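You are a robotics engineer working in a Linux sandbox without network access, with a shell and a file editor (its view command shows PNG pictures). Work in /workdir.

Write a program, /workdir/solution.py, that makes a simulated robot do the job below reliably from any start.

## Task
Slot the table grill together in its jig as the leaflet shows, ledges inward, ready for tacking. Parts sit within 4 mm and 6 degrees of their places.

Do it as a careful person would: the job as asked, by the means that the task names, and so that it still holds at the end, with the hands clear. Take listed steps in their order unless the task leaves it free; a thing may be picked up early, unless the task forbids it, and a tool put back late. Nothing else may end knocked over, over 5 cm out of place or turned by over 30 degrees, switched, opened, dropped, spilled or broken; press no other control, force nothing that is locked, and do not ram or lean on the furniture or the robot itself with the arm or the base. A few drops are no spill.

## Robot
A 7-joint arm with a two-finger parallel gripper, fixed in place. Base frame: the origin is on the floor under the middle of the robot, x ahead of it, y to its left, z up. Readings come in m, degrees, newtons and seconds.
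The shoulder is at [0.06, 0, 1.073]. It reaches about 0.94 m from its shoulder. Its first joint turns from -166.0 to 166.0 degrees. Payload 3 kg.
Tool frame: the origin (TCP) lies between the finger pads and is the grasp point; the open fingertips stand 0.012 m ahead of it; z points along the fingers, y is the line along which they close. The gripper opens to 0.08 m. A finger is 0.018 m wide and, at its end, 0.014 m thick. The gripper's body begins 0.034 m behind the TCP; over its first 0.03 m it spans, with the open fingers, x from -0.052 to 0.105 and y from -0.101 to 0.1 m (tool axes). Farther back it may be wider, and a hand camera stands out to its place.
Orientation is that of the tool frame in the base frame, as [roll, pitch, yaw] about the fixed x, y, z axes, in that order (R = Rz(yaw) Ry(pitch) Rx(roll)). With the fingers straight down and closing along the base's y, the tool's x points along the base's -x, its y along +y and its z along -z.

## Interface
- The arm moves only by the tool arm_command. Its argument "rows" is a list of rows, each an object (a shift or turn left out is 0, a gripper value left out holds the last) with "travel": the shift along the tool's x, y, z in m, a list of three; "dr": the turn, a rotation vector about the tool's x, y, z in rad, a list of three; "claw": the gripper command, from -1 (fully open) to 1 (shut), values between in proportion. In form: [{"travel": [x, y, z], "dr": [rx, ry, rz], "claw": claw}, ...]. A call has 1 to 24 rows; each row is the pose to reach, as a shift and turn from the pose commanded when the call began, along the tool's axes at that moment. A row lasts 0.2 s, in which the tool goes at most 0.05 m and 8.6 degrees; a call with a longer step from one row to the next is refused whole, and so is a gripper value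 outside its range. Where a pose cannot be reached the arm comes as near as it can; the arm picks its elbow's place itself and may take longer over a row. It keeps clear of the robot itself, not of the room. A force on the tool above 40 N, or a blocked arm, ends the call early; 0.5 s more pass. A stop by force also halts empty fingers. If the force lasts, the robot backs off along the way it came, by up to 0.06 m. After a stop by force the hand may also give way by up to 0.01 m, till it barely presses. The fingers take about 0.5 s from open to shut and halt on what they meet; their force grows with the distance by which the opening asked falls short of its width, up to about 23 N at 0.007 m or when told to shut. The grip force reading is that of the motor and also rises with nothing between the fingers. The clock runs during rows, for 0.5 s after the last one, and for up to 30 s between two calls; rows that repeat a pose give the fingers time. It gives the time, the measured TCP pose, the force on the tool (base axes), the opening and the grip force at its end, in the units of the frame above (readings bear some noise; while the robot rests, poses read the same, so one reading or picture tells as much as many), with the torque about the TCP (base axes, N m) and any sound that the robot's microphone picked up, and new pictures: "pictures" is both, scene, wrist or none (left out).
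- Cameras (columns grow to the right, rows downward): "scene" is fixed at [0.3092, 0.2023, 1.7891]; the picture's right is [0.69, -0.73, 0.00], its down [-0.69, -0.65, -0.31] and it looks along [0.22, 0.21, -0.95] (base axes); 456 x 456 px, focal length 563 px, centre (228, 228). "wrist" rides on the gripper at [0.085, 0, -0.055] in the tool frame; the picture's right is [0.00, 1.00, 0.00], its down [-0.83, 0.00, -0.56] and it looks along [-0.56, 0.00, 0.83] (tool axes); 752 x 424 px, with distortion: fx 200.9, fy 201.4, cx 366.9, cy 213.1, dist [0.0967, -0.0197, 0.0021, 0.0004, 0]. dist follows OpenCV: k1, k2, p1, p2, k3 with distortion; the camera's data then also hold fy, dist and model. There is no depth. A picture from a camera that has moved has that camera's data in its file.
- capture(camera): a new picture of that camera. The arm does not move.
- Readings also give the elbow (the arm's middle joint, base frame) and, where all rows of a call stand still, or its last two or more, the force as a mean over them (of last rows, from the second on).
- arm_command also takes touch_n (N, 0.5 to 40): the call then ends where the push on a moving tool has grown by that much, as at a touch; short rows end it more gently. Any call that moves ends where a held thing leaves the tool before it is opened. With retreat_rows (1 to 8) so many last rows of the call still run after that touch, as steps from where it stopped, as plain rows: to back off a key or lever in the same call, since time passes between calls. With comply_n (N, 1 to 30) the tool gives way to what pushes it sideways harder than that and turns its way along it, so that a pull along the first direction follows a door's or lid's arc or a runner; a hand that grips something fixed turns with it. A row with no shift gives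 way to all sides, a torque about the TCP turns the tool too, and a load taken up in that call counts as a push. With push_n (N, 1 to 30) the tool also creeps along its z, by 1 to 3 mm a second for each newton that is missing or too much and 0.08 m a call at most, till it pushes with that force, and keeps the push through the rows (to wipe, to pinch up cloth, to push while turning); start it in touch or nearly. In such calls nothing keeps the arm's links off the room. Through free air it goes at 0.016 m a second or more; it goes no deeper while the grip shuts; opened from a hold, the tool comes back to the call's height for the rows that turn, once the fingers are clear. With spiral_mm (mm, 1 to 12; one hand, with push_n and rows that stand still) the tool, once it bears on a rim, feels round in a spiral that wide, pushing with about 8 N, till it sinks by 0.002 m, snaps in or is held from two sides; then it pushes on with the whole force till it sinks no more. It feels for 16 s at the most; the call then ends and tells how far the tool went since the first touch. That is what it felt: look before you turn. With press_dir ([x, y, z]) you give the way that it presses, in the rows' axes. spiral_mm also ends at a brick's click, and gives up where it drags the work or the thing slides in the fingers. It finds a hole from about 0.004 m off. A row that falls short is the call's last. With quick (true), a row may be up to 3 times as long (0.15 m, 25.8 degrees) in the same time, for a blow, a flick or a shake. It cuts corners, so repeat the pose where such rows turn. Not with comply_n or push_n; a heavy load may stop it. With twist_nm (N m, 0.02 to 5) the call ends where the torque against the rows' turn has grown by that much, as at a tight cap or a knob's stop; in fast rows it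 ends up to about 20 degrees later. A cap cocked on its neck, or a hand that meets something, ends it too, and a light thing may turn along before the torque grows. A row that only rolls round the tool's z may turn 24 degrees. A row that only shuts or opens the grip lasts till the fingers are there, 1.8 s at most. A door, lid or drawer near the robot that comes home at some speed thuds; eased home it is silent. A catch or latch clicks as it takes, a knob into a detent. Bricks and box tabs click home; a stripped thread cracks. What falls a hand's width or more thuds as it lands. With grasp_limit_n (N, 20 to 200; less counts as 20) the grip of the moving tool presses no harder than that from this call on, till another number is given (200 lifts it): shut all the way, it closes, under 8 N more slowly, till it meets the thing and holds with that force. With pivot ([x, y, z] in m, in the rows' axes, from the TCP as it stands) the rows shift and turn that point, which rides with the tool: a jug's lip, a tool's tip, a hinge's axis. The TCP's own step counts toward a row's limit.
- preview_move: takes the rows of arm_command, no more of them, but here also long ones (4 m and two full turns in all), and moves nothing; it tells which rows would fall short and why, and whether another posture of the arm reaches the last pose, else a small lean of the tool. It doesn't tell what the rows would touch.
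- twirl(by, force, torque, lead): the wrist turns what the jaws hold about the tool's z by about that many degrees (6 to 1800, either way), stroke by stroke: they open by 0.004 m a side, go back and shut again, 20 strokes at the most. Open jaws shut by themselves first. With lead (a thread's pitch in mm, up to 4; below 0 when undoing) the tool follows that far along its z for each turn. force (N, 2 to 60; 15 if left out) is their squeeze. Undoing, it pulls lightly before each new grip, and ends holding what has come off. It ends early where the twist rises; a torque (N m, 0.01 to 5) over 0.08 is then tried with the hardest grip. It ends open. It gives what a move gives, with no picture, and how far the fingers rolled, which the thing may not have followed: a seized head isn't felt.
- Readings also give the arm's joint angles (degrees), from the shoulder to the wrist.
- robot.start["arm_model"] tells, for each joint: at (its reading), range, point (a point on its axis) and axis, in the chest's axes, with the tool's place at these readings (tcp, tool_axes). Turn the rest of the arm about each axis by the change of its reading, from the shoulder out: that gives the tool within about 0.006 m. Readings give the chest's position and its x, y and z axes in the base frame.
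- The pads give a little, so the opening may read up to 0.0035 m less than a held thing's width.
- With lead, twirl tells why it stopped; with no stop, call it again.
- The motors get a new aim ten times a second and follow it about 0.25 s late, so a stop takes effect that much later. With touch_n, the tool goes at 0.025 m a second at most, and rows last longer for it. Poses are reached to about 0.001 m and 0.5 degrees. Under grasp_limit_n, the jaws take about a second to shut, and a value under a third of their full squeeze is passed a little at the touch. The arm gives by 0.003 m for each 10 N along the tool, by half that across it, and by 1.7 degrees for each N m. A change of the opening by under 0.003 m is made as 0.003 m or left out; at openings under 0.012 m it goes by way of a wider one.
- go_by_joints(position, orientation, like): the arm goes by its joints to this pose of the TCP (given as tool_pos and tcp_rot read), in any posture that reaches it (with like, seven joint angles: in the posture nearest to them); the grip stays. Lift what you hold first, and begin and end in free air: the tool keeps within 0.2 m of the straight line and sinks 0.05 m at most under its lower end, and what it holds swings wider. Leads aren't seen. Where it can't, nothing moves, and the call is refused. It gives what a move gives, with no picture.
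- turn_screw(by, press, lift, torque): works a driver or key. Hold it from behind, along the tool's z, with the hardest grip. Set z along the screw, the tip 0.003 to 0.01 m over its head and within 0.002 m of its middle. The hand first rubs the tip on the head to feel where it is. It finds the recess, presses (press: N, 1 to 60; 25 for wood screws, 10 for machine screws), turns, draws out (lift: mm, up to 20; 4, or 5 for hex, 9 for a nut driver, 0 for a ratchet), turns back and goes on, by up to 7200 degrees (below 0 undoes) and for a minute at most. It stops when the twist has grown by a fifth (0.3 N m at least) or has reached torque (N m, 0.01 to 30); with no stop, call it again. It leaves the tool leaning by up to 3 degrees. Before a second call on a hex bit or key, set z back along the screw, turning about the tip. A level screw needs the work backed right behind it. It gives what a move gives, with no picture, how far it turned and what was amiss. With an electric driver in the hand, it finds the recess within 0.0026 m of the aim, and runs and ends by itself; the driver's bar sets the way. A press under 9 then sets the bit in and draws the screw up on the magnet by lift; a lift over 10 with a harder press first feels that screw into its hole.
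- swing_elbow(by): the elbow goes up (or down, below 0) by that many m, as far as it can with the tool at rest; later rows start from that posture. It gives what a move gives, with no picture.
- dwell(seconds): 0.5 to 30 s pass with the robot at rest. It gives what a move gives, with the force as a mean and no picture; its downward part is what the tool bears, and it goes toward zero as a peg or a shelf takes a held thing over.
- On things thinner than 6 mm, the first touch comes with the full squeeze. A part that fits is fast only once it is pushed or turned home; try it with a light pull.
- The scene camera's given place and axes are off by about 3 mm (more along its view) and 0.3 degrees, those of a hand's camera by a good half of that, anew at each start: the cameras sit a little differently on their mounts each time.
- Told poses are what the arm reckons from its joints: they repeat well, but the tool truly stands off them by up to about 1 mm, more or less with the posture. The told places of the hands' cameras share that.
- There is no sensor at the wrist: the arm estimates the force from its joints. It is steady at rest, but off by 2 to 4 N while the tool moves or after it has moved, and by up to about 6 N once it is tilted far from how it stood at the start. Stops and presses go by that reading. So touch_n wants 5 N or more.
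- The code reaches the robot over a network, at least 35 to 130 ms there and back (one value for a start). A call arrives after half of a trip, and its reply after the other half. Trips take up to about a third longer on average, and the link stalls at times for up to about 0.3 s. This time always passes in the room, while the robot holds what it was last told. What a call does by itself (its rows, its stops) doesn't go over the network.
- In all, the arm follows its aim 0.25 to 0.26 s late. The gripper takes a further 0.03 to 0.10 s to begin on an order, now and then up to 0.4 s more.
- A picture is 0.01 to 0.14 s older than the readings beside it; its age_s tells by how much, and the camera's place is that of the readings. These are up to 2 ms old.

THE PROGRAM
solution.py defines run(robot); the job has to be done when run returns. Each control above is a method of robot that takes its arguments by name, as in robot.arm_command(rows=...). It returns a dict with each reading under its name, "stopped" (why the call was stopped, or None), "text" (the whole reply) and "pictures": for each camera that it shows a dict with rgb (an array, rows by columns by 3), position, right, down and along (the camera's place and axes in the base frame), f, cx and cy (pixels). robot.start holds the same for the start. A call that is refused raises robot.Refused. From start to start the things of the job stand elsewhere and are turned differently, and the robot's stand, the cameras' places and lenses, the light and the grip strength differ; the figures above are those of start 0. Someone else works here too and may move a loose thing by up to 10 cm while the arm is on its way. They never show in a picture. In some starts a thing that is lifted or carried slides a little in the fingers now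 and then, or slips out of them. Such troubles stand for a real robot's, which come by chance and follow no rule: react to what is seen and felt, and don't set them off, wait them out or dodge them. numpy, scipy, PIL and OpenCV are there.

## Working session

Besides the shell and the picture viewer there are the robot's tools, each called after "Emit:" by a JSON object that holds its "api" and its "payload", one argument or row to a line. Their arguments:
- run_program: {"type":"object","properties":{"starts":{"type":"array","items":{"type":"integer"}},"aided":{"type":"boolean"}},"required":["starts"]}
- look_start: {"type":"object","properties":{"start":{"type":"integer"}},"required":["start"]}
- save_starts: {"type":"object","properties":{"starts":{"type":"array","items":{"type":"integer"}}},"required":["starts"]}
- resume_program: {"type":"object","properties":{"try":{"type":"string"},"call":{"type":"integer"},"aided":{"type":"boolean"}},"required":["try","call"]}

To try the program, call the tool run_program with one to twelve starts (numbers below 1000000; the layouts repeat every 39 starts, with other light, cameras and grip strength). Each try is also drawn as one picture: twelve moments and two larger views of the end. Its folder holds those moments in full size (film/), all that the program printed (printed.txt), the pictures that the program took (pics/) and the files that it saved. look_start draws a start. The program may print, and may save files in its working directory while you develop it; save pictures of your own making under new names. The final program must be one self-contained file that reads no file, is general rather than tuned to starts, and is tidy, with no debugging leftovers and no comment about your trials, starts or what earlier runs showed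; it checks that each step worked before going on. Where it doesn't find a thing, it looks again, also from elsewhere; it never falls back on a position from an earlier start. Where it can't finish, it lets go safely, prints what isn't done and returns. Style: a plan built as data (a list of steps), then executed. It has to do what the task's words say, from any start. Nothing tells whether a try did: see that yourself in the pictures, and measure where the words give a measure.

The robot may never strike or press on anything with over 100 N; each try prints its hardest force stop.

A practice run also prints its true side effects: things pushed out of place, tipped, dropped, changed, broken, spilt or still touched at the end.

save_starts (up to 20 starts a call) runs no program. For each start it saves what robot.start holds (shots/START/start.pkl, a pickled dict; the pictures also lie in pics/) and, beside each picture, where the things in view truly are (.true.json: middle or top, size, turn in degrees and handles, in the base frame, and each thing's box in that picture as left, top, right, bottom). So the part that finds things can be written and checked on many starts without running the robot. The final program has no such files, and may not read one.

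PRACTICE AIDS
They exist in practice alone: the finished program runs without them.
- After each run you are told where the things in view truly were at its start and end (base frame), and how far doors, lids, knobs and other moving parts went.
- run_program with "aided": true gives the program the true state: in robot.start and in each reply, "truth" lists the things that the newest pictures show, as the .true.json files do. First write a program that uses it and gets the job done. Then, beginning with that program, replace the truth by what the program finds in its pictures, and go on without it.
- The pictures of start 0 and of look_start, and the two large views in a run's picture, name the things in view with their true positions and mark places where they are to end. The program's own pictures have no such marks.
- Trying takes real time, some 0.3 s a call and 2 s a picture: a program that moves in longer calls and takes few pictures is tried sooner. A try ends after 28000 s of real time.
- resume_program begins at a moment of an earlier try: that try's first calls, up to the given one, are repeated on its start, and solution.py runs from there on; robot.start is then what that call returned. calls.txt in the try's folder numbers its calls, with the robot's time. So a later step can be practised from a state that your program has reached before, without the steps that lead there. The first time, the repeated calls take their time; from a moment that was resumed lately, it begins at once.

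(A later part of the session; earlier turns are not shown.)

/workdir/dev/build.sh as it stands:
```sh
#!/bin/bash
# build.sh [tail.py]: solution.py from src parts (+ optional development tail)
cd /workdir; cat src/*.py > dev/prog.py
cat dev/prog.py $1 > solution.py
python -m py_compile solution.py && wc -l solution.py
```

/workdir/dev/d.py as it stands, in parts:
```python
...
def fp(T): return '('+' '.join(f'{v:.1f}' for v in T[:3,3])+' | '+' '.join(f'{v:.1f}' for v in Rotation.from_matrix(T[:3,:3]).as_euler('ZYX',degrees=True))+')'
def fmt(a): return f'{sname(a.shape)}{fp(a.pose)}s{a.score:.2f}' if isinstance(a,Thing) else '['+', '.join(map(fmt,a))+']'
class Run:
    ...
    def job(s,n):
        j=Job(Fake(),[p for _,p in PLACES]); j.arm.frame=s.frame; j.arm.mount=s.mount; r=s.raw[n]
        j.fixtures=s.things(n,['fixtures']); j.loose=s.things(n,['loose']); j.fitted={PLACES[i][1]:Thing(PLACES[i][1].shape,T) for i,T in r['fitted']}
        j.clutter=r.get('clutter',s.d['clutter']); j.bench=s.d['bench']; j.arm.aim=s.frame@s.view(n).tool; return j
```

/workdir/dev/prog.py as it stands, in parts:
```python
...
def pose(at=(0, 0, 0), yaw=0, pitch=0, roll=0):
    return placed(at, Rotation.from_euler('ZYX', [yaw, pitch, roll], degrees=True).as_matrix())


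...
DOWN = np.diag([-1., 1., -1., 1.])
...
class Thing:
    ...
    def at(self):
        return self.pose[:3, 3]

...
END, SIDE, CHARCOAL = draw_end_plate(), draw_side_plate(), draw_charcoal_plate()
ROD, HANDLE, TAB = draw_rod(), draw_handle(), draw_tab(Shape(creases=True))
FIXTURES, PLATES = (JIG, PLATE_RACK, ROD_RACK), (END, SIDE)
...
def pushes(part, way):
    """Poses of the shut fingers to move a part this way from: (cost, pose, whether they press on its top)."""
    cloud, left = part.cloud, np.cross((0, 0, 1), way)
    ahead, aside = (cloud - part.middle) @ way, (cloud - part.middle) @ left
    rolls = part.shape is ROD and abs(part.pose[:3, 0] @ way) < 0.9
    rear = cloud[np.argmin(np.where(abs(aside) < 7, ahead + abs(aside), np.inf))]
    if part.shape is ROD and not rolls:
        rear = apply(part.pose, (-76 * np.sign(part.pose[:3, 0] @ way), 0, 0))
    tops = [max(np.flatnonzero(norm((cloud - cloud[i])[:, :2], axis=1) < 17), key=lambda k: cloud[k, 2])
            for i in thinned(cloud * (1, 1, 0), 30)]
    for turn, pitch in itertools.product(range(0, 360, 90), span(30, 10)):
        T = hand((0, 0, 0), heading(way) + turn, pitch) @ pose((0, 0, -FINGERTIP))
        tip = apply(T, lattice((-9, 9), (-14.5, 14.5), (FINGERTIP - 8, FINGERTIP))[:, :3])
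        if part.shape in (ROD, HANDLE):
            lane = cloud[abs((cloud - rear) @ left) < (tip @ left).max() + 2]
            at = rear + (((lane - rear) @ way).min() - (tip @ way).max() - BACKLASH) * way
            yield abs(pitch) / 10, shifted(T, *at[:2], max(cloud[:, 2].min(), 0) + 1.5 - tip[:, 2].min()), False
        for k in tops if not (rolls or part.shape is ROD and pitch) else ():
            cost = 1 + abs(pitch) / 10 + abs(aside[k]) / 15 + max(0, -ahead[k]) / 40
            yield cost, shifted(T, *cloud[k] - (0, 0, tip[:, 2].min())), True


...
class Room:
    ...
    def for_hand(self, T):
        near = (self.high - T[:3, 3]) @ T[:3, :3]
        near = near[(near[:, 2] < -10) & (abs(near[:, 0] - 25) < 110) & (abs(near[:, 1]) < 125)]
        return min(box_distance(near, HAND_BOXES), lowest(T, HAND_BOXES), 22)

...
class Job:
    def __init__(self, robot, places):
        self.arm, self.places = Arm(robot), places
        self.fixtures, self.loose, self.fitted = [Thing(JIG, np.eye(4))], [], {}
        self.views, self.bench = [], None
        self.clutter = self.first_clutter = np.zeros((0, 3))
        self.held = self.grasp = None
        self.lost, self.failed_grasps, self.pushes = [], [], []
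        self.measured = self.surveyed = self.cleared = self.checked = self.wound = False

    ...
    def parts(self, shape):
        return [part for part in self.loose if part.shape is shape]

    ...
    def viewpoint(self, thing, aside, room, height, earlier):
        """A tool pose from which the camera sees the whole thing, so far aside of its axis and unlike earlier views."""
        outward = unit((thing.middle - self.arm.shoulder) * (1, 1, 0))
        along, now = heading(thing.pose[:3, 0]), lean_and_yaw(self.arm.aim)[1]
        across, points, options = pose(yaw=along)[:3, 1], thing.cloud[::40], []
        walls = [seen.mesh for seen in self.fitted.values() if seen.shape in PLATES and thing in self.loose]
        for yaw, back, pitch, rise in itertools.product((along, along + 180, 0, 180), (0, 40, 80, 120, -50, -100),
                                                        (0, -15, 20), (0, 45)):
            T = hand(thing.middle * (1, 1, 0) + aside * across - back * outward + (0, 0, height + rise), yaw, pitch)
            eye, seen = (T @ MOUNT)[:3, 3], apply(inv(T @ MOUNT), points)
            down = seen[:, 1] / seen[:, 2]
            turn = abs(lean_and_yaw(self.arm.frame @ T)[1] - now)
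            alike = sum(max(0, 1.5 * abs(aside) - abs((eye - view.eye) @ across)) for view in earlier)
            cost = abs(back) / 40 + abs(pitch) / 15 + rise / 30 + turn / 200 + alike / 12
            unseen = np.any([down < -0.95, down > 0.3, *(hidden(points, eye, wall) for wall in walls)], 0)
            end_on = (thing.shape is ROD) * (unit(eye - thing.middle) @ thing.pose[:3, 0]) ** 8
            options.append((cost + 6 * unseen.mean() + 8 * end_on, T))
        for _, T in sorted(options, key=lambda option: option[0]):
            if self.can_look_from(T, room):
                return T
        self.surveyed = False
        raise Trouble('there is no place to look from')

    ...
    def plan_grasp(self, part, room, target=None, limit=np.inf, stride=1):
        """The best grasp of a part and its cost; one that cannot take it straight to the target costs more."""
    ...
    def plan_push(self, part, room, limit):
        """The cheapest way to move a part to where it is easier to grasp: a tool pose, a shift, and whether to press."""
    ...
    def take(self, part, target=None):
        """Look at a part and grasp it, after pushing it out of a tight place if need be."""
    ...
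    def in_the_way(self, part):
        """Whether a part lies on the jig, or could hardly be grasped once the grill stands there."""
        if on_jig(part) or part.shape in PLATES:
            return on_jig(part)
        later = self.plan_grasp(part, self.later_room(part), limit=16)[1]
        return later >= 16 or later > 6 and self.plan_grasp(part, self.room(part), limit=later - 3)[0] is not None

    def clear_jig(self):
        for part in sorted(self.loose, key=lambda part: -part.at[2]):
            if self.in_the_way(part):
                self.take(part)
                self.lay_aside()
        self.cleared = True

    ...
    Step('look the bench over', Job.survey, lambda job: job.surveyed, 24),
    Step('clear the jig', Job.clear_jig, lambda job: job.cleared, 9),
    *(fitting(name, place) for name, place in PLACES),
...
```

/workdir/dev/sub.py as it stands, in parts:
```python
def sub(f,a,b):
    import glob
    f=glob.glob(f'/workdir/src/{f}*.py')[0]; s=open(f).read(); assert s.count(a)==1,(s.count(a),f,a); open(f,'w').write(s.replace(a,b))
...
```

```bash
cd /workdir; cat src/35_volume.py src/40_arm.py
```

```text
VOXEL = 5


def hemisphere(count):
    """Directions spread evenly over the upper half of a sphere."""
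    height, turn = (np.arange(count) + 0.5) / count, np.arange(count) * np.pi * (3 - np.sqrt(5))
    return np.c_[np.sqrt(1 - height ** 2) * np.cos(turn), np.sqrt(1 - height ** 2) * np.sin(turn), height]


def attitudes(count, spins):
    """Rotations that point the z axis in so many ways and turn about it by these angles."""
    ups = np.vstack([hemisphere(count // 2), -hemisphere(count // 2)])
    angles = [(heading(up), np.degrees(np.arccos(up[2])), spin) for up in ups for spin in spins]
    return Rotation.from_euler('ZYZ', angles, degrees=True).as_matrix()


def thinned(points, spacing):
    """Indices of points that keep this far apart."""
    tree, free, kept = cKDTree(points), np.ones(len(points), bool), []
    for index in range(len(points)):
        if free[index]:
            kept.append(index)
            free[tree.query_ball_point(points[index], spacing)] = False
    return kept


WAYS = hemisphere(48)
BARE, RED = len(WAYS), len(WAYS) + 1
PAIRS = np.triu_indices(3)


@cache
def probes(shape):
    """Points of a shape, the way its edge runs at each, the layer to ask where there is none, and weights."""
    lines = [*shape.edge_table[:, :2], *(cylinder[:2] for cylinder in shape.cylinders)]
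    lines = sorted((line for line in lines if norm(line[1] - line[0]) > 7), key=lambda line: -norm(line[1] - line[0]))
    marks = np.array([np.r_[a + share * (b - a), unit(b - a)] for a, b in lines
                      for share in np.linspace(0, 1, 2 * int(norm(b - a) / 10) + 3)[1::2]])
    marks = marks[thinned(np.c_[marks[:, :3], 9 * abs(marks[:, 3:])], 7)]
    groups = [(marks[:, :3], -1, 1)]
    if shape not in (PLATE_RACK, ROD_RACK):
        groups.append((shape.cloud[::-1][thinned(shape.cloud[::-1], 12 if shape in (ROD, HANDLE) else 22)], BARE, -0.2))
    if shape is HANDLE:
        groups.append((lattice([44], span(30, 10), [11])[:, :3], RED, 0.2))
    points = np.vstack([group[0] for group in groups])
    ways = np.vstack([marks[:, 3:], np.zeros((len(points) - len(marks), 3))])
    layers, weights = np.array([(layer, weight / len(group)) for group, layer, weight in groups for _ in group]).T
    return points, ways, layers.astype(int), weights.astype(np.float32)


def best_distinct(things, spacing, most):
    """The best of these things, leaving out each that nearly coincides with a better one."""
    things = sorted(things, key=lambda thing: -thing.score)[:1000]
    if not things:
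        return []
    shape = things[0].shape
    marks = [np.r_[apply(thing.pose, shape.middle), (thing.pose[:3, :3] * shape.cloud.std(0) @ thing.pose[:3, :3].T).flat,
                   5 * thing.pose[:3, 2] * (shape is not ROD), 5 * thing.pose[:3, 1] * (shape in (END, HANDLE))]
             for thing in things]
    return [things[index] for index in thinned(np.array(marks), spacing)[:most]]


class Volume:
    """For each cell of a box: how clearly the views show an edge that runs each way, bare wood, or red."""

    def __init__(self, views, low, high, known, clutter, bench):
        self.views, self.known, self.low = views, known, np.array(low, float)
        cells = np.stack(np.meshgrid(*map(np.arange, low, high, [VOXEL] * 3), indexing='ij'), -1).transpose(2, 0, 1, 3)
        total, weights = np.zeros((8, *cells.shape[:3]), np.float32), np.zeros(cells.shape[:3], np.float32)
        for view in views:
            signs = self.signs(view, clutter, bench)
            for z, level in enumerate(cells):
                pixels, inside = view.project(level)
                *seen, free = (cv2.remap(sign, pixels.astype(np.float32), None, cv2.INTER_LINEAR) for sign in signs)
                weight = inside * free * np.minimum(200 / norm(level - view.eye, axis=2), 1.2) ** 3
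                total[:, z] += seen * weight
                weights[z] += weight
        total /= weights + 0.2
        forms = (WAYS[:, PAIRS[0]] * WAYS[:, PAIRS[1]] * np.where(PAIRS[0] == PAIRS[1], 1, 2)).astype(np.float32)
        self.cells = np.zeros((RED + 1, *weights.shape), np.int16)
        for k in range(RED + 1):
            layer = np.maximum(np.tensordot(forms[k], total[:6], 1), 0) ** 1.5 if k < BARE else total[6 + k - BARE]
            self.cells[k] = 200 * ndimage.gaussian_filter(layer, 0.6)

    def signs(self, view, clutter, bench):
        """Pictures of the edges that nothing known accounts for, of bare wood, of red, and of the clear view."""
        smooth = cv2.GaussianBlur(16 * np.sqrt(view.colour + 8), None, 0.8)
        dx, dy = cv2.Sobel(smooth, -1, 1, 0) / 4, cv2.Sobel(smooth, -1, 0, 1) / 4
        xx, xy, yy = (cv2.GaussianBlur((a * b).sum(2), None, 0.7) for a, b in ((dx, dx), (dx, dy), (dy, dy)))
        change, turn = np.hypot(xx - yy, 2 * xy) ** 0.5, np.arctan2(2 * xy, xx - yy) / 2
        columns, rows = np.indices(turn.shape, np.float32)[::-1]
        beside = [cv2.remap(change, columns + k * np.cos(turn), rows + k * np.sin(turn), cv2.INTER_LINEAR)
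                  for k in (1, -1)]
        explained = view.covered([thing for thing in self.known if thing.shape in (ROD, HANDLE)])
        explained |= (depth_in(bench, view.ground(*np.indices(turn.shape).reshape(2, -1), 0)[:, :2]) < 8).reshape(turn.shape)
        for points in (clutter, *(view.outline(thing, self.known, 2)[0] for thing in self.known)):
            pixels, inside = view.project(points)
            for pixel in np.round(pixels[inside]).astype(int).tolist():
                cv2.circle(explained, pixel, 4 if points is clutter else 2, 1, -1)
        strength = np.clip((change - 4) / 8, 0, 1) * (change >= np.maximum(*beside)) * (1 - explained)
        normal = unit(np.cross(view.rays, np.dstack([-np.sin(turn), np.cos(turn), 0 * turn])))
        run, normal = (v @ np.float32(view.camera[:3, :3].T) for v in (unit(np.cross(normal, view.rays)), normal))
        density = np.maximum(cv2.GaussianBlur(strength, None, 2.2), 0.14)
        forms = [cv2.GaussianBlur(strength * (run[..., a] * run[..., b] - 2 * normal[..., a] * normal[..., b]), None, 2.2)
                 / density for a, b in zip(*PAIRS)]
        red = np.clip((redness(cv2.blur(view.colour / view.wood, (3, 3))) - 0.1) / 0.12, 0, 1) * (1 - explained)
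        return np.float32([*forms, cv2.erode(view.bare, np.ones((7, 7))), red, 1 - view.covered(())])

    def scan(self, shape, turns, heights):
        """For each rotation the places that the cells speak for most, with the lowest point between these heights."""
        points, ways, layers, weights = probes(shape)
        first, last = (np.array(heights) - self.low[2]).astype(int) // VOXEL
        found = []
        for turn in turns:
            spots = points @ turn.T
            corner = spots.min(0) - (0, 0, first * VOXEL)
            steps = np.round((spots - corner) / VOXEL).astype(int)
            a, b, c = np.minimum(np.roll(self.cells.shape[1:], -1) - steps.max(0), (999, 999, last - first + 1))
            if min(a, b, c) < 1:
                continue
            which = np.where(layers < 0, abs(ways @ turn.T @ WAYS.T).argmax(1), layers)
            scores = sum(weight * sum(self.cells[k, z:z + c, x:x + a, y:y + b] for k, (x, y, z)
                                      in zip(which[weights == weight], steps[weights == weight]))
                         for weight in np.unique(weights))
            for _ in range(1 if len(turns) > 200 else 4):
                z, x, y = np.unravel_index(scores.argmax(), scores.shape)
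                found.append(Thing(shape, placed(self.low - corner + VOXEL * np.array([x, y, z]), turn), scores.max()))
                scores[:, max(x - 3, 0):x + 4, max(y - 3, 0):y + 4] = -999
        return found

    def polish(self, thing, spread):
        """Shift and turn a thing by ever smaller random steps to where the cells speak for it most."""
        points, ways, layers, weights = probes(thing.shape)
        T, random = thing.pose @ pose(thing.shape.middle), np.random.default_rng(0)
        for scale in (1, 0.7, 0.5, 0.3):
            steps = scale * np.minimum(spread, 4) * random.normal(size=(150, 6)) * (np.arange(150) > 0)[:, None]
            turns = Rotation.from_rotvec(np.radians(steps[:, 3:])).as_matrix().transpose(0, 2, 1)
            x, y, z = ((apply(T, (points - thing.shape.middle) @ turns + steps[:, None, :3]) - self.low) / VOXEL).T
            which = np.where(layers < 0, abs(ways @ T[:3, :3].T @ WAYS.T).argmax(1), layers)[:, None] + 0 * x
            scores = weights @ ndimage.map_coordinates(self.cells, (which, z, x, y), float, order=1)
            T = T @ nudge(steps[scores.argmax()])
        return Thing(thing.shape, T @ pose(-thing.shape.middle), scores.max())

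    def guesses(self, shape, turns, heights, spread, flips, most):
        """The few distinct poses of a shape that the cells speak for most."""
        found = best_distinct(self.scan(shape, turns, heights), 15, 30)
        middle = pose(shape.middle)
        found = [self.polish(Thing(shape, thing.pose @ middle @ flip @ inv(middle)), spread)
                 for thing in found for flip in flips]
        return best_distinct(found, 7, most)


ANYHOW = (6, 6, 6, 8, 8, 8)


def settle_anyhow(views, guess, known):
    """Fit a part to the views in all six freedoms."""
    views = nearest_views(views, guess.middle, 6)
    if guess.shape is ROD:
        return trace_rod(views, guess.pose, known)
    near = [-2.5, 0, 2.5]
    guesses = search(views, guess, lattice(*[near] * 6), known, 1, guess.shape.middle)
    thing = best_fit(views, [guess, *guesses], ANYHOW, known, reaches=(5, 4, 3, 2, 1.5))
    thing.score *= np.clip((solidity(views, thing) - 0.55) / 0.25, 0, 1)
    tilt = np.cross(thing.pose[:3, 1], (0, 0, np.sign(thing.pose[2, 1])))
    if guess.shape in PLATES and norm(tilt) < 0.04:
        thing.pose = pose(thing.middle) @ nudge(np.r_[0, 0, 0, np.degrees(tilt)]) @ pose(-thing.middle) @ thing.pose
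    thing.pose = shifted(thing.pose, z=np.clip(-thing.cloud[:, 2].min(), 0, 3))
    return thing


def slit_shows(views, handle, others):
    """How clearly the views show the dark slit of a handle's hook where this pose has it; below 0 if they do not."""
    mouth = [((0, y, 0), (0, 0, -1)) for y in span(12, 3)]
    sides = [((0, 15 * side, z), (0, side, 0)) for side in (1, -1) for z in (5, 8, 11)]
    points, normals = np.array(mouth + sides, float).transpose(1, 0, 2)
    across, total = span(6, 0.75), 0
    for view in views:
        spots = apply(handle.pose, points + normals)
        facing = np.sum(unit(view.eye - spots) * (normals @ handle.pose[:3, :3].T), 1)
        pixels, inside = view.project(apply(handle.pose, points[:, None] + np.outer(across, (1, 0, 0))))
        seen = inside.all(1) & (facing > 0.3)
        for blocker in (handle, view.fingers, *others):
            seen &= ~hidden(spots, view.eye, blocker.mesh)
        light = cv2.remap(view.colour.mean(2), pixels.astype(np.float32), None, cv2.INTER_LINEAR) + 10
        rims = np.minimum(light[:, across < -2].max(1), light[:, across > 2].max(1))
        total += np.sum(seen * facing * (np.minimum(1 - light[:, abs(across) < 2].min(1) / rims, 0.45) - 0.2))
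    return total


def right_way_up(views, part, others):
    """A handle looks nearly the same when turned over but for its slit, and a level charcoal plate but for its tab."""
    if part.shape is HANDLE:
        turned = Thing(HANDLE, part.pose @ pose((0, 0, 24), roll=180))
        if slit_shows(views, turned, others) > slit_shows(views, part, others):
            return settle_anyhow(views, turned, others)
    if part.shape is CHARCOAL and part.pose[2, 2] < -0.9:
        turned = Thing(CHARCOAL, part.pose @ pose((0, 0, 3), roll=180))
        if refine(views, Thing(TAB, turned.pose), [0.3] * 6, reaches=(1.5,)).score > 0.1:
            return settle_anyhow(views, turned, others)
    return part


def strays(views, shape, middle, half, known, clutter, bench):
    """Parts of this shape that lie anyhow in an area of the bench."""
    volume = Volume(views, (*np.subtract(middle, half), -2), (*np.add(middle, half), 170), known, clutter, bench)
    if shape is ROD:
        turns, flips = [pose(yaw=heading(way), pitch=-np.degrees(np.arcsin(way[2])))[:3, :3] for way in hemisphere(500)], []
    else:
        turns = attitudes(110, range(0, 360, 20)) if shape is HANDLE else attitudes(260, range(0, 360, 12))[:3900]
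        flips = [pose(roll=180), pose(pitch=180), pose(yaw=180)][:3 if shape is END else 1]
    guesses = volume.guesses(shape, turns, (-2, 118), ANYHOW, [np.eye(4), *flips], 10)
    return [settle_anyhow(views, guess, known) for guess in guesses]


# ---------------------------------------------------------------- the arm

SHOULDER = np.array([60., 0, 1073])
NEAREST, FARTHEST = 218, 708
UPPER_ARM, FOREARM, FOREARM_RADIUS, ELBOW_CRANK = 327, 393, 68, 12


class Slipped(Trouble):
    """The held part has left the fingers."""


class Bumped(Trouble):
    """The hand has met something where the way seemed free."""


class Wound(Trouble):
    """The arm falls short, as when a joint has run into its stop."""


def lean_and_yaw(T):
    """A base frame tool pose as its lean from the vertical and its yaw within the last joint's range."""
    axis = np.cross([0, 0, -1.], T[:3, 2])
    lean = unit(axis) * np.arctan2(norm(axis), -T[2, 2])
    upright = Rotation.from_rotvec(-lean).as_matrix() @ (T @ DOWN)[:3, :3]
    bearing = heading(T[:3, 3] - SHOULDER)
    return lean, bearing + (heading(upright[:, 0]) - bearing + 135) % 360 - 135


class Arm:
    """The robot, moved and read in the frame of the bench; holding is the width between its pads, or 0."""

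    def __init__(self, robot):
        self.robot, self.reading = robot, robot.start
        self.frame, self.mount = np.eye(4), MOUNT
        self.aim, self.holding = self.told, 0

    @property
    def told(self):
        return pose(np.array(self.reading['tool_pos']) * 1000, *self.reading['tcp_rot'][::-1])

    @property
    def tool(self):
        return inv(self.frame) @ self.told

    @property
    def commanded(self):
        return inv(self.frame) @ self.aim

    @property
    def lag(self):
        return norm(offset(self.aim, self.told)[:3])

    @property
    def gap(self):
        return self.reading['finger_gap'] * 1000

    @property
    def shoulder(self):
        return apply(inv(self.frame), SHOULDER)

    def wrist(self, T):
        """Where the wrist's middle stands for this tool pose."""
        flange = T[:3, 3] - 207 * T[:3, 2] - self.shoulder
        return self.shoulder + flange - 88 * unit(flange - flange @ T[:3, 2] * T[:3, 2])

    def stretch(self, T):
        return norm(self.wrist(T) - self.shoulder)

    def forearm(self, T):
        """The middles of balls that enclose the wrist and the end of the forearm."""
        inward = unit(self.shoulder - self.wrist(T))
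        across = unit(np.cross(inward, T[:3, 2]))
        return self.wrist(T) + [a * inward + b * across for a in (0, 80) for b in (-80, 0, 80)]

    def bend(self, T):
        """The angle between forearm and hand, below 0 when bent backward; the arm moves and feels poorly near 0."""
        way = self.wrist(T) - self.shoulder
        inner = np.clip((norm(way) ** 2 + FOREARM ** 2 - UPPER_ARM ** 2) / (2 * FOREARM * norm(way)), -1, 1)
        drop = np.degrees(np.arccos(inner) - np.arcsin(unit(way)[2])) + ELBOW_CRANK
        ahead, aside, backward = T[:3, 2] @ pose(yaw=heading(way), pitch=drop)[:3, :3]
        return np.degrees(np.arccos(ahead)) * np.sign(0.35 * abs(aside) - backward)

    def reaches(self, T):
        roll = lean_and_yaw(self.frame @ T)[1] - heading((self.frame @ T)[:3, 3] - SHOULDER)
        return NEAREST < self.stretch(T) < FARTHEST and -112 < roll < 202 and self.bend(T) > -26

    def path(self, A, B, step=40):
        """The poses on the straight way from A to B, one for each row."""
        start, goal = self.frame @ A, self.frame @ B
        (lean, yaw), (end_lean, end_yaw) = lean_and_yaw(start), lean_and_yaw(goal)
        way = goal[:3, 3] - start[:3, 3]
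        count = int(max(norm(way) / step, (abs(end_yaw - yaw) + np.degrees(norm(end_lean - lean))) / 7.5)) + 1
        shares = np.cumsum(np.r_[0.4, np.ones(count), 0.4] if count > 2 else np.ones(count))
        return [inv(self.frame) @ nudge(np.r_[start[:3, 3] + k * way, np.degrees(lean + k * (end_lean - lean))])
                @ hand((0, 0, 0), yaw + k * (end_yaw - yaw)) for k in shares / shares[-1]]

    def call(self, control, **arguments):
        try:
            self.reading = control(**arguments)
        except self.robot.Refused as refusal:
            raise Trouble(f'a move was refused: {refusal}') from None

    def command(self, rows, **options):
        self.call(self.robot.arm_command, rows=rows, **options)

    def check_hold(self):
        if self.holding and (self.gap < self.holding / 2 or 'left the tool' in (self.reading['stopped'] or '')):
            self.holding = 0
            raise Slipped('the part slipped out of the fingers')

    def follow(self, path, gap=None, **options):
        """Send the rows of a path, with one gap for all or one for each; tells whether the robot stopped on the way."""
        grips = [{} if each is None else {'claw': 1 - float(each) / 40} for each in np.broadcast_to(gap, len(path))]
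        for first in range(0, len(path), 24):
            steps = [offset(self.commanded, stop) for stop in path[first:first + 24]]
            rows = [{'travel': (step[:3] / 1000).tolist(), 'dr': np.radians(step[3:]).tolist(), **grip}
                    for step, grip in zip(steps, grips[first:])]
            self.command(rows, **options)
            stopped = self.reading['stopped']
            self.aim = self.told if stopped else self.aim @ nudge(steps[-1])
            self.check_hold()
            if stopped or self.lag > 8:
                return bool(stopped)
        return False

    def go(self, path, gap=None):
        """Follow a path through free air."""
        for allowed in (2.5, 6):
            if self.follow(path, gap):
                raise Bumped(f'the arm was stopped ({self.reading["stopped"]})')
            if self.lag < allowed:
                return
            if norm(self.reading['wrist_force']) > 8:
                raise Bumped('the hand met something')
            if norm((self.tool - path[-1])[:3, 3]) > 15:
                break
            self.aim = self.told
            path = self.path(self.commanded, path[-1])
        self.aim = self.told
        raise Wound('the arm does not reach that far')

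    def move(self, T, step=40, gap=None):
        self.go(self.path(self.commanded, T, step), gap)

    def feel(self, T, step=3, touch=7):
        """Go slowly to T or till the hand meets something; tells whether it did."""
        return self.follow(self.path(self.commanded, T, step), touch_n=touch) or self.lag > 4

    def trim(self, T, point=(0, 0, 0)):
        """Correct the tool till a point of it stands as it would at T; gives the shift that takes."""
        for _ in range(3):
            miss = apply(T, point) - apply(self.tool, point)
            if norm(miss * (1, 1, 0.6)) < 0.75:
                break
            self.move(shifted(self.commanded, *np.clip(0.8 * miss, -3, 3)))
        return (self.commanded - T)[:3, 3]

    def raise_elbow(self):
        """Bring the elbow back up where it has wandered to one side."""
        elbow = np.array(self.reading['elbow']) * 1000 - SHOULDER
        wrist = apply(self.told, (0, 0, -207)) - SHOULDER
        if abs(elbow @ unit(np.cross(wrist, (0, 0, 1)))) > 90:
            self.call(self.robot.swing_elbow, by=0.3)
            self.check_hold()

    def unwind(self, T):
        """Go to T by the joints, into the usual posture."""
        goal = self.frame @ T
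        roll, pitch, yaw = Rotation.from_matrix(goal[:3, :3]).as_euler('xyz', degrees=True).tolist()
        bearing = float(heading(goal[:3, 3] - SHOULDER))
        self.call(self.robot.go_by_joints, position=(goal[:3, 3] / 1000).tolist(), orientation=[roll, pitch, yaw],
                  like=[bearing, -15, 0, 140, 0, 60, bearing - float(lean_and_yaw(goal)[1])])
        self.aim = self.told
        self.check_hold()

    def grip(self, gap):
        for _ in range(2):
            self.command([{'claw': 1 - gap / 40}] * 2)
            if not self.reading['stopped']:
                break
            self.aim = self.told

    def look(self):
        """A picture of the hand camera, with the arm at rest."""
        self.command([{}], pictures='wrist')
        self.check_hold()
        picture = self.reading['pictures']['wrist']
        tool = inv(self.frame) @ placed(self.told[:3, 3], camera_axes(picture) @ MOUNT[:3, :3].T)
        return View(picture, tool @ self.mount, tool, self.gap)

    def overview(self):
        picture = self.robot.capture(camera='scene')['pictures']['scene']
        return View(picture, inv(self.frame) @ placed(np.array(picture['position']) * 1000, camera_axes(picture)))
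```

```bash
cd /workdir/dev; cat sub.py; cat > a_.py <<'EOF'
from sub import *
sub('60', "walls = [seen.mesh for seen in self.fitted.values() if seen.shape in PLATES and thing in self.loose]",
 "walls = [other.mesh for other in self.things if other.shape in PLATES and other is not thing and thing in self.loose]")
sub('50', "if not (rolls or part.shape is ROD and pitch) else ():", "if not (rolls or part.shape is ROD and pitch and turn % 180) else ():")
EOF
python a_.py; cat d.py; cat t_log.py
```

```text
def sub(f,a,b):
    import glob
    f=glob.glob(f'/workdir/src/{f}*.py')[0]; s=open(f).read(); assert s.count(a)==1,(s.count(a),f,a); open(f,'w').write(s.replace(a,b))
def between(f,a,b,new):
    import glob
    f=glob.glob(f'/workdir/src/{f}*.py')[0]; s=open(f).read(); assert s.count(a)==1,(s.count(a),a); i=s.index(a); j=s.index(b,i+1) if b else len(s); open(f,'w').write(s[:i]+new+s[j:])
import sys,pickle,glob,time,os; sys.path.insert(0,'/workdir/dev')
from prog import *
import prog
np.set_printoptions(suppress=True,precision=2,linewidth=190)
def unpack(d):
    return View(dict(d['pic'],rgb=cv2.imdecode(d['png'],1)),d['camera'],d['tool'],d['gap'])
def survey(s):
    d=pickle.load(open(sorted(glob.glob(f'/workdir/runs/*_start{s}/survey.pkl'))[-1],'rb')); d['views']=[unpack(v) for v in d['views']]
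    j,m=calibrate(d['views'][:7],np.eye(4)); d['frame']=d['frame']@j.pose; d['mount']=m
    for v in d['views']: v.tool=inv(j.pose)@v.tool; v.camera=v.tool@m
    return d
def overlay(view,things,others=(),K=2,crop=True,size=(900,600),gain=1.3):
    im=cv2.convertScaleAbs(cv2.resize(view.rgb[:,:,::-1],None,fx=K,fy=K,interpolation=cv2.INTER_CUBIC),alpha=gain); all_=[]
    for t in things:
        X,D=view.outline(t,[o for o in others if o is not t])
        if not len(X): continue
        w=view.match(X,D,1.5)[1]; uv=view.project(X)[0]; all_.append(uv)
        for q,ww in zip(uv,w): cv2.circle(im,tuple(np.round((q+0.5)*K-0.5).astype(int).tolist()),max(1,K//2),(0,255,0) if ww>0.3 else (0,0,255),-1)
    if crop and all_:
        uv=np.vstack(all_); lo=np.maximum(uv.min(0)-15,0).astype(int)*K; hi=(uv.max(0)+15).astype(int)*K; im=im[lo[1]:hi[1],lo[0]:hi[0]]
    return fitin(im,size)
def fitin(im,size):
    k=min(size[0]/im.shape[1],size[1]/im.shape[0]); im=cv2.resize(im,None,fx=k,fy=k,interpolation=cv2.INTER_AREA); c=np.zeros((size[1],size[0],3),np.uint8); c[:im.shape[0],:im.shape[1]]=im[:size[1],:size[0]]; return c
def show(ims,n=2,name='a'):
    ims=list(ims)
    while len(ims)%n: ims.append(0*ims[0])
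    cv2.imwrite(f'/workdir/v/{name}.png',np.vstack([np.hstack(ims[i:i+n]) for i in range(0,len(ims),n)]))
NAMES={'grill rod':(ROD,(0,0,0)),'grill handle':(HANDLE,(24.5,0,12)),'charcoal plate':(CHARCOAL,(0,0,14)),'end plate':(END,(0,6,52.5)),'side plate':(SIDE,(0,0,32.5))}
def truth_of(d,shape):
    out=[]
    for t in d['truth']:
        if t['name'] in NAMES and NAMES[t['name']][0] is shape: out.append(inv(d['frame'])@pose(np.array(t['centre'])*1000,t.get('yaw',0))@pose(-np.array(NAMES[t['name']][1])))
    return out
def report(d,shape,things):
    TT=truth_of(d,shape); out=[]
    for t in things:
        e=min((offset(T,t.pose) for T in TT),key=lambda e:norm(e[:3]),default=None)
        ok=e is not None and norm(e[:3])<20
        out.append(f"{getattr(t,'strength',0):.2f}/{t.score:.2f}"+(f"[{e[0]:.1f} {e[1]:.1f} {e[2]:.1f} {(heading(t.pose[:,0])-heading(min(TT,key=lambda T:norm(T[:3,3]-t.at))[:,0])+90)%180-90:.1f}]" if ok else f" X({t.at[0]:.0f},{t.at[1]:.0f},{t.at[2]:.0f},{heading(t.pose[:,0]):.0f})"))
    return f'({len(TT)}) '+'  '.join(out)
class Fake:
    def __init__(s): s.start=pickle.load(open('/workdir/shots/0/start.pkl','rb'))
def job_of(d):
    j=Job(Fake(),[p for _,p in PLACES]); j.arm.frame=d['frame']; j.arm.mount=d['mount']; j.take_stock(d['views']); return j
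def planview(j,views,K=1):
    m=Map(views,*BENCH_AREA); im=np.ascontiguousarray(np.clip(m.layer(8)*[120,95,70],0,255).astype(np.uint8)[::-1,::-1,::-1]); top=m.cells[-1,-1]
    px=lambda P:np.round((top-P[:,:2])/CELL).astype(int)
    for z,c in ((21,(0,255,0)),(45,(0,255,255)),(61,(0,128,255)),(101,(0,0,255))):
        q=px(j.clutter[j.clutter[:,2]==z]); im[q[:,0],q[:,1]]=c
    for t in j.things: cv2.polylines(im,[cv2.convexHull(px(t.cloud)[:,::-1].astype(np.int32))],True,(255,0,255))
    cv2.polylines(im,[px(j.bench)[:,::-1].astype(np.int32)],True,(255,255,0))
    return im
SHAPES=dict(JIG=JIG,END=END,SIDE=SIDE,CHARCOAL=CHARCOAL,ROD=ROD,HANDLE=HANDLE,ROD_RACK=ROD_RACK,PLATE_RACK=PLATE_RACK)
def sname(sh): return next(k for k,v in SHAPES.items() if v is sh)
def fp(T): return '('+' '.join(f'{v:.1f}' for v in T[:3,3])+' | '+' '.join(f'{v:.1f}' for v in Rotation.from_matrix(T[:3,:3]).as_euler('ZYX',degrees=True))+')'
def fmt(a): return f'{sname(a.shape)}{fp(a.pose)}s{a.score:.2f}' if isinstance(a,Thing) else '['+', '.join(map(fmt,a))+']'
class Run:
    def __init__(s,name):
        s.dir=sorted(glob.glob(f'/workdir/runs/{name}' if '_' in str(name) else f'/workdir/runs/*_start{name}'))[-1]
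        s.d=pickle.load(open(s.dir+'/views.pkl','rb')); s.raw=s.d['views']; s.frame=s.d['frame']; s.mount=s.d['mount']
    def view(s,n):
        r=s.raw[n]; v=unpack(r); v.tool=inv(s.frame)@r['frame']@v.tool; v.camera=v.tool@s.mount; return v
    def views(s,ns): return [s.view(n) for n in ns]
    def survey(s):
        n=0
        while n<len(s.raw) and s.raw[n]['stack'][0] in('measure_jig','survey') : n+=1
        return s.views([i for i in range(n) if 'spot_jig' not in s.raw[i]['stack']])
    def things(s,n,kinds=('fixtures','loose','fitted')):
        r=s.raw[n]; out=[]
        for k in kinds: out+=[Thing(PLACES[t[0]][1].shape if k=='fitted' else SHAPES[t[0]],t[1]) for t in r[k]]
        return out
    def held(s,n):
        h=s.raw[n]['held'][0]; return Thing(SHAPES[h[0]],s.view(n).tool@h[1])
    def truth(s,n,shape): return truth_of(dict(truth=s.raw[n]['truth'],frame=s.frame),shape)
    def job(s,n):
        j=Job(Fake(),[p for _,p in PLACES]); j.arm.frame=s.frame; j.arm.mount=s.mount; r=s.raw[n]
        j.fixtures=s.things(n,['fixtures']); j.loose=s.things(n,['loose']); j.fitted={PLACES[i][1]:Thing(PLACES[i][1].shape,T) for i,T in r['fitted']}
        j.clutter=r.get('clutter',s.d['clutter']); j.bench=s.d['bench']; j.arm.aim=s.frame@s.view(n).tool; return j


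# ======== development tail
import pickle,time,functools,traceback
np.set_printoptions(suppress=True,precision=1,linewidth=190)
LOG=[]; VIEWS=[]; STACK=[]; STATE={}
def pack(v):
    return dict(png=cv2.imencode('.png',v.rgb)[1],camera=v.camera,tool=v.tool,gap=v.gap,pic=dict(f=v.focal[0],fy=v.focal[1],cx=v.centre[0],cy=v.centre[1],dist=v.distortion))
SHAPES=dict(JIG=JIG,END=END,SIDE=SIDE,CHARCOAL=CHARCOAL,ROD=ROD,HANDLE=HANDLE,ROD_RACK=ROD_RACK,PLATE_RACK=PLATE_RACK)
def sname(sh): return next(k for k,v in SHAPES.items() if v is sh)
def fp(T): return '('+' '.join(f'{v:.1f}' for v in T[:3,3])+' | '+' '.join(f'{v:.1f}' for v in Rotation.from_matrix(T[:3,:3]).as_euler('ZYX',degrees=True))+')'
def ft(T): return 'tool'+fp(T@DOWN)
def fmt(a):
    if isinstance(a,Thing): return f'{sname(a.shape)}{fp(a.pose)}s{a.score:.2f}'
    if isinstance(a,Grasp): return f'G{fp(a.pose@DOWN)} o{a.opening:.0f} w{a.width} a{a.askew} c{a.cost:.1f}'
    if isinstance(a,np.ndarray) and a.shape==(4,4): return fp(a)
    if isinstance(a,(list,tuple)): return '['+', '.join(fmt(x) for x in a)+']'
    if isinstance(a,View): return f'v{getattr(a,"n","?")}'
    if isinstance(a,(float,np.floating)): return f'{a:.2f}'
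    if isinstance(a,Room): return 'room'
    return str(a)
def log(*a):
    job=STATE.get('job'); LOG.append(f"{job.arm.reading['t'] if job else 0:6.1f} c{STATE.get('calls',0):<4d}"+' '*len(STACK)+' '.join(str(x) for x in a))
def things_of(job):
    f=lambda L:[(sname(t.shape),t.pose.copy(),t.score) for t in L]
    return dict(fixtures=f(job.fixtures),loose=f(job.loose),fitted=[(job.places.index(p),t.pose.copy()) for p,t in job.fitted.items()],held=f([job.held]) if job.held else None)
def wrap(cls,name,enter=True,after=None):
    if not hasattr(cls,name): return
    old=getattr(cls,name)
    @functools.wraps(old)
    def new(self,*a,**k):
        if enter: log(name,*map(fmt,a),*(f'{x}={fmt(y)}' for x,y in k.items()))
        STACK.append(name); t0=time.process_time()
        try: r=old(self,*a,**k)
        except Exception as e:
            STACK.pop(); log(name,'!!',type(e).__name__,e); raise
        STACK.pop(); dt=time.process_time()-t0
        if r is not None or after or dt>3: log(name,*([] if enter else map(fmt,a)),'->',fmt(r),after(self,*a) if after else '',f'cpu {dt:.0f}' if dt>3 else '')
        return r
    setattr(cls,name,new)
_init=Job.__init__
def init(self,*a,**k): _init(self,*a,**k); STATE['job']=self
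Job.__init__=init
_look=Arm.look
def look(self,*a,**k):
    v=_look(self,*a,**k); v.n=len(VIEWS); job=STATE['job']
    VIEWS.append(dict(pack(v),stack=list(STACK),t=self.reading['t'],truth=self.reading.get('truth'),frame=self.frame.copy(),mount=self.mount.copy(),clutter=job.clutter,first_clutter=job.first_clutter,lost=[(sname(t.shape),t.pose) for t in job.lost],**things_of(job)))
    log('look',v.n,ft(v.tool),f'gap {v.gap:.1f}'); return v
Arm.look=look
_cmd=Arm.command
def cmd(self,rows,**o):
    _cmd(self,rows,**o); STATE['calls']=STATE.get('calls',0)+1; r=self.reading
    if r['stopped'] or 'sound' in r['text'] or 'heard' in r['text']: log('   STOP',(r['stopped'] or '').replace('the force on the tool changed by as much as was asked','touch').split(';')[0],ft(self.tool),'F',r['wrist_force'],f'gap {self.gap:.1f}',[l for l in r['text'].split('\n') if 'sound' in l or 'heard' in l])
    elif STATE.get('verbose',1) and not o.get('pictures'): log('   .',len(rows),ft(self.tool),'F',r['wrist_force'],f"gap {self.gap:.1f} {r['grasp_force']}N J",[int(j) for j in r['joint angles']])
Arm.command=cmd
for n in 'measure_jig survey clear_jig fit take pick put hover lay_aside recover lower mesh_side_plate release check locate feel_to line_up check_grill withdraw push dip_charcoal_plate plan_push set_down unwind'.split(): wrap(Job,n)
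wrap(Job,'take_stock',False,lambda j,v:'\n'+'\n'.join('              '+fmt(t) for t in j.things))
def true_held(j):
    C={'grill rod':(ROD,(0,0,0)),'grill handle':(HANDLE,(24.5,0,12)),'charcoal plate':(CHARCOAL,(0,0,14)),'end plate':(END,(0,6,52.5)),'side plate':(SIDE,(0,0,32.5))}
    for t in j.arm.reading.get('truth') or []:
        if t['name'] in C and C[t['name']][0] is j.held.shape:
            e=apply(inv(j.arm.told),np.array(t['centre'])*1000)-apply(j.held.pose,C[t['name']][1])
            if norm(e)<30: return f"true-seen {e} tilt {t['tilt']}"
    return ''
wrap(Job,'read_grip',False,lambda j,*a:fmt(j.held)+' '+true_held(j))
wrap(Job,'inspect',False,lambda j,p,*a:"OK" if p in j.fitted else "NO")
wrap(Job,'plan_grasp',False) if 0 else None
_strays=strays
def strays(views,shape,*a):
    r=_strays(views,shape,*a); log('strays',sname(shape),a[0],fmt(sorted(r,key=lambda t:-t.score)[:3])); return r
_re=Arm.raise_elbow
def re_(self):
    r=self.reading; _re(self)
    if r is not self.reading: STATE['calls']+=1; log('elbow',r['joint angles'],'->',self.reading['joint angles'],self.reading['stopped'],ft(self.tool),'lag',round(self.lag,1))
Arm.raise_elbow=re_
for st in PLAN:
    if hasattr(Job,st.action.__name__): st.action=getattr(Job,st.action.__name__)
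_run=run
def run(robot):
    t0=time.process_time()
    try: _run(robot)
    except SystemExit: pass
    except Exception: print(traceback.format_exc()[-700:])
    job=STATE['job']; print('time',job.arm.reading['t'],'cpu',round(time.process_time()-t0),'views',len(VIEWS),'calls',STATE.get('calls'))
    open('log.txt','w').write('\n'.join(LOG))
    pickle.dump(dict(views=VIEWS,frame=job.arm.frame,mount=job.arm.mount,clutter=job.clutter,bench=job.bench),open('views.pkl','wb'))
_note=Job.note
def note(self,trouble):
    if not isinstance(trouble,Trouble): print('EXC',''.join(traceback.format_exception(trouble))[-600:])
    _note(self,trouble)
Job.note=note
```

```bash
cd /workdir/dev; cat > a_.py <<'EOF'
from sub import *
sub('60', '''    def clear_jig(self):
        for part in sorted(self.loose, key=lambda part: -part.at[2]):
            if self.in_the_way(part):
                self.take(part)''', '''    def clear_jig(self):
        """Move what is in the way; a part that twice could not be moved waits till the rack is empty."""
        for part in sorted(self.loose, key=lambda part: -part.at[2]):
            if sum(norm(part.middle - spot) < 15 for spot in self.stubborn) < 2 and self.in_the_way(part):
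                self.stubborn.append(part.middle)
                self.take(part)''')
sub('60', "self.lost, self.failed_grasps, self.pushes = [], [], []", "self.lost, self.stubborn, self.failed_grasps, self.pushes = [], [], [], []")
sub('60', "lambda job: job.cleared, 9)", "lambda job: job.cleared, 12)")
EOF
python a_.py; ./build.sh; cat > b_.py <<'EOF'
from d import *
r=Run('037_start269'); j=r.job(22)
for t in j.loose: print(fmt(t))
part=min(j.parts(ROD),key=lambda p:norm(p.at-(16,142,5)))
part.pose=pose((15.9,142.2,5),170.5)
room=j.room(part)
t=time.time(); print(j.plan_grasp(part,room)[1]); p=j.plan_push(part,room,np.inf); print(time.time()-t)
if p: print(fp(p[0]@DOWN),p[1],p[2],room.for_hand(p[0]))
# later: grill in the jig, rack empty
j.fitted={pl:pl for pl in j.places if pl.shape in (*PLATES,CHARCOAL)}
j.loose=[t for t in j.loose if t.shape not in (*PLATES,CHARCOAL)]
room=j.room(part)
t=time.time(); print(j.plan_grasp(part,room)[1]); p=j.plan_push(part,room,np.inf); print(time.time()-t)
if p: print(fp(p[0]@DOWN),p[1],p[2],room.for_hand(p[0]))
EOF
python b_.py
```

```text
2286 solution.py
END(-19.9 160.2 6.9 | 0.1 0.1 -0.1)s0.00
END(-19.9 202.7 6.9 | 0.0 0.1 -0.3)s0.00
SIDE(-19.9 297.5 7.0 | 0.0 0.1 0.2)s0.00
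SIDE(-19.8 254.0 6.7 | 0.0 0.0 -0.4)s0.00
ROD(15.2 140.8 8.9 | 171.0 -0.0 0.0)s0.00
ROD(-166.9 -119.3 5.4 | 174.5 -0.3 0.0)s0.00
ROD(34.0 -352.4 5.4 | 174.4 -0.3 0.0)s0.00
ROD(-228.7 -220.2 5.3 | 92.6 0.2 0.0)s0.00
HANDLE(-184.3 182.2 0.2 | -28.9 -0.0 -0.0)s0.00
HANDLE(-171.4 56.4 0.4 | -118.6 -0.2 -0.1)s0.00
CHARCOAL(28.7 -223.2 -0.6 | 99.7 0.3 -0.1)s0.00
ROD(-125.1 -234.4 20.3 | 0.0 -0.0 0.2)s0.00
inf
24.157503366470337
(89.9 129.8 22.1 | 170.5 0.0 0.0) [29.59 -4.95  0.  ] True 1.93549996184667
inf
10.504762887954712
```

```bash
cd /workdir; dev/build.sh dev/t_log.py
```

```text
2377 solution.py
```

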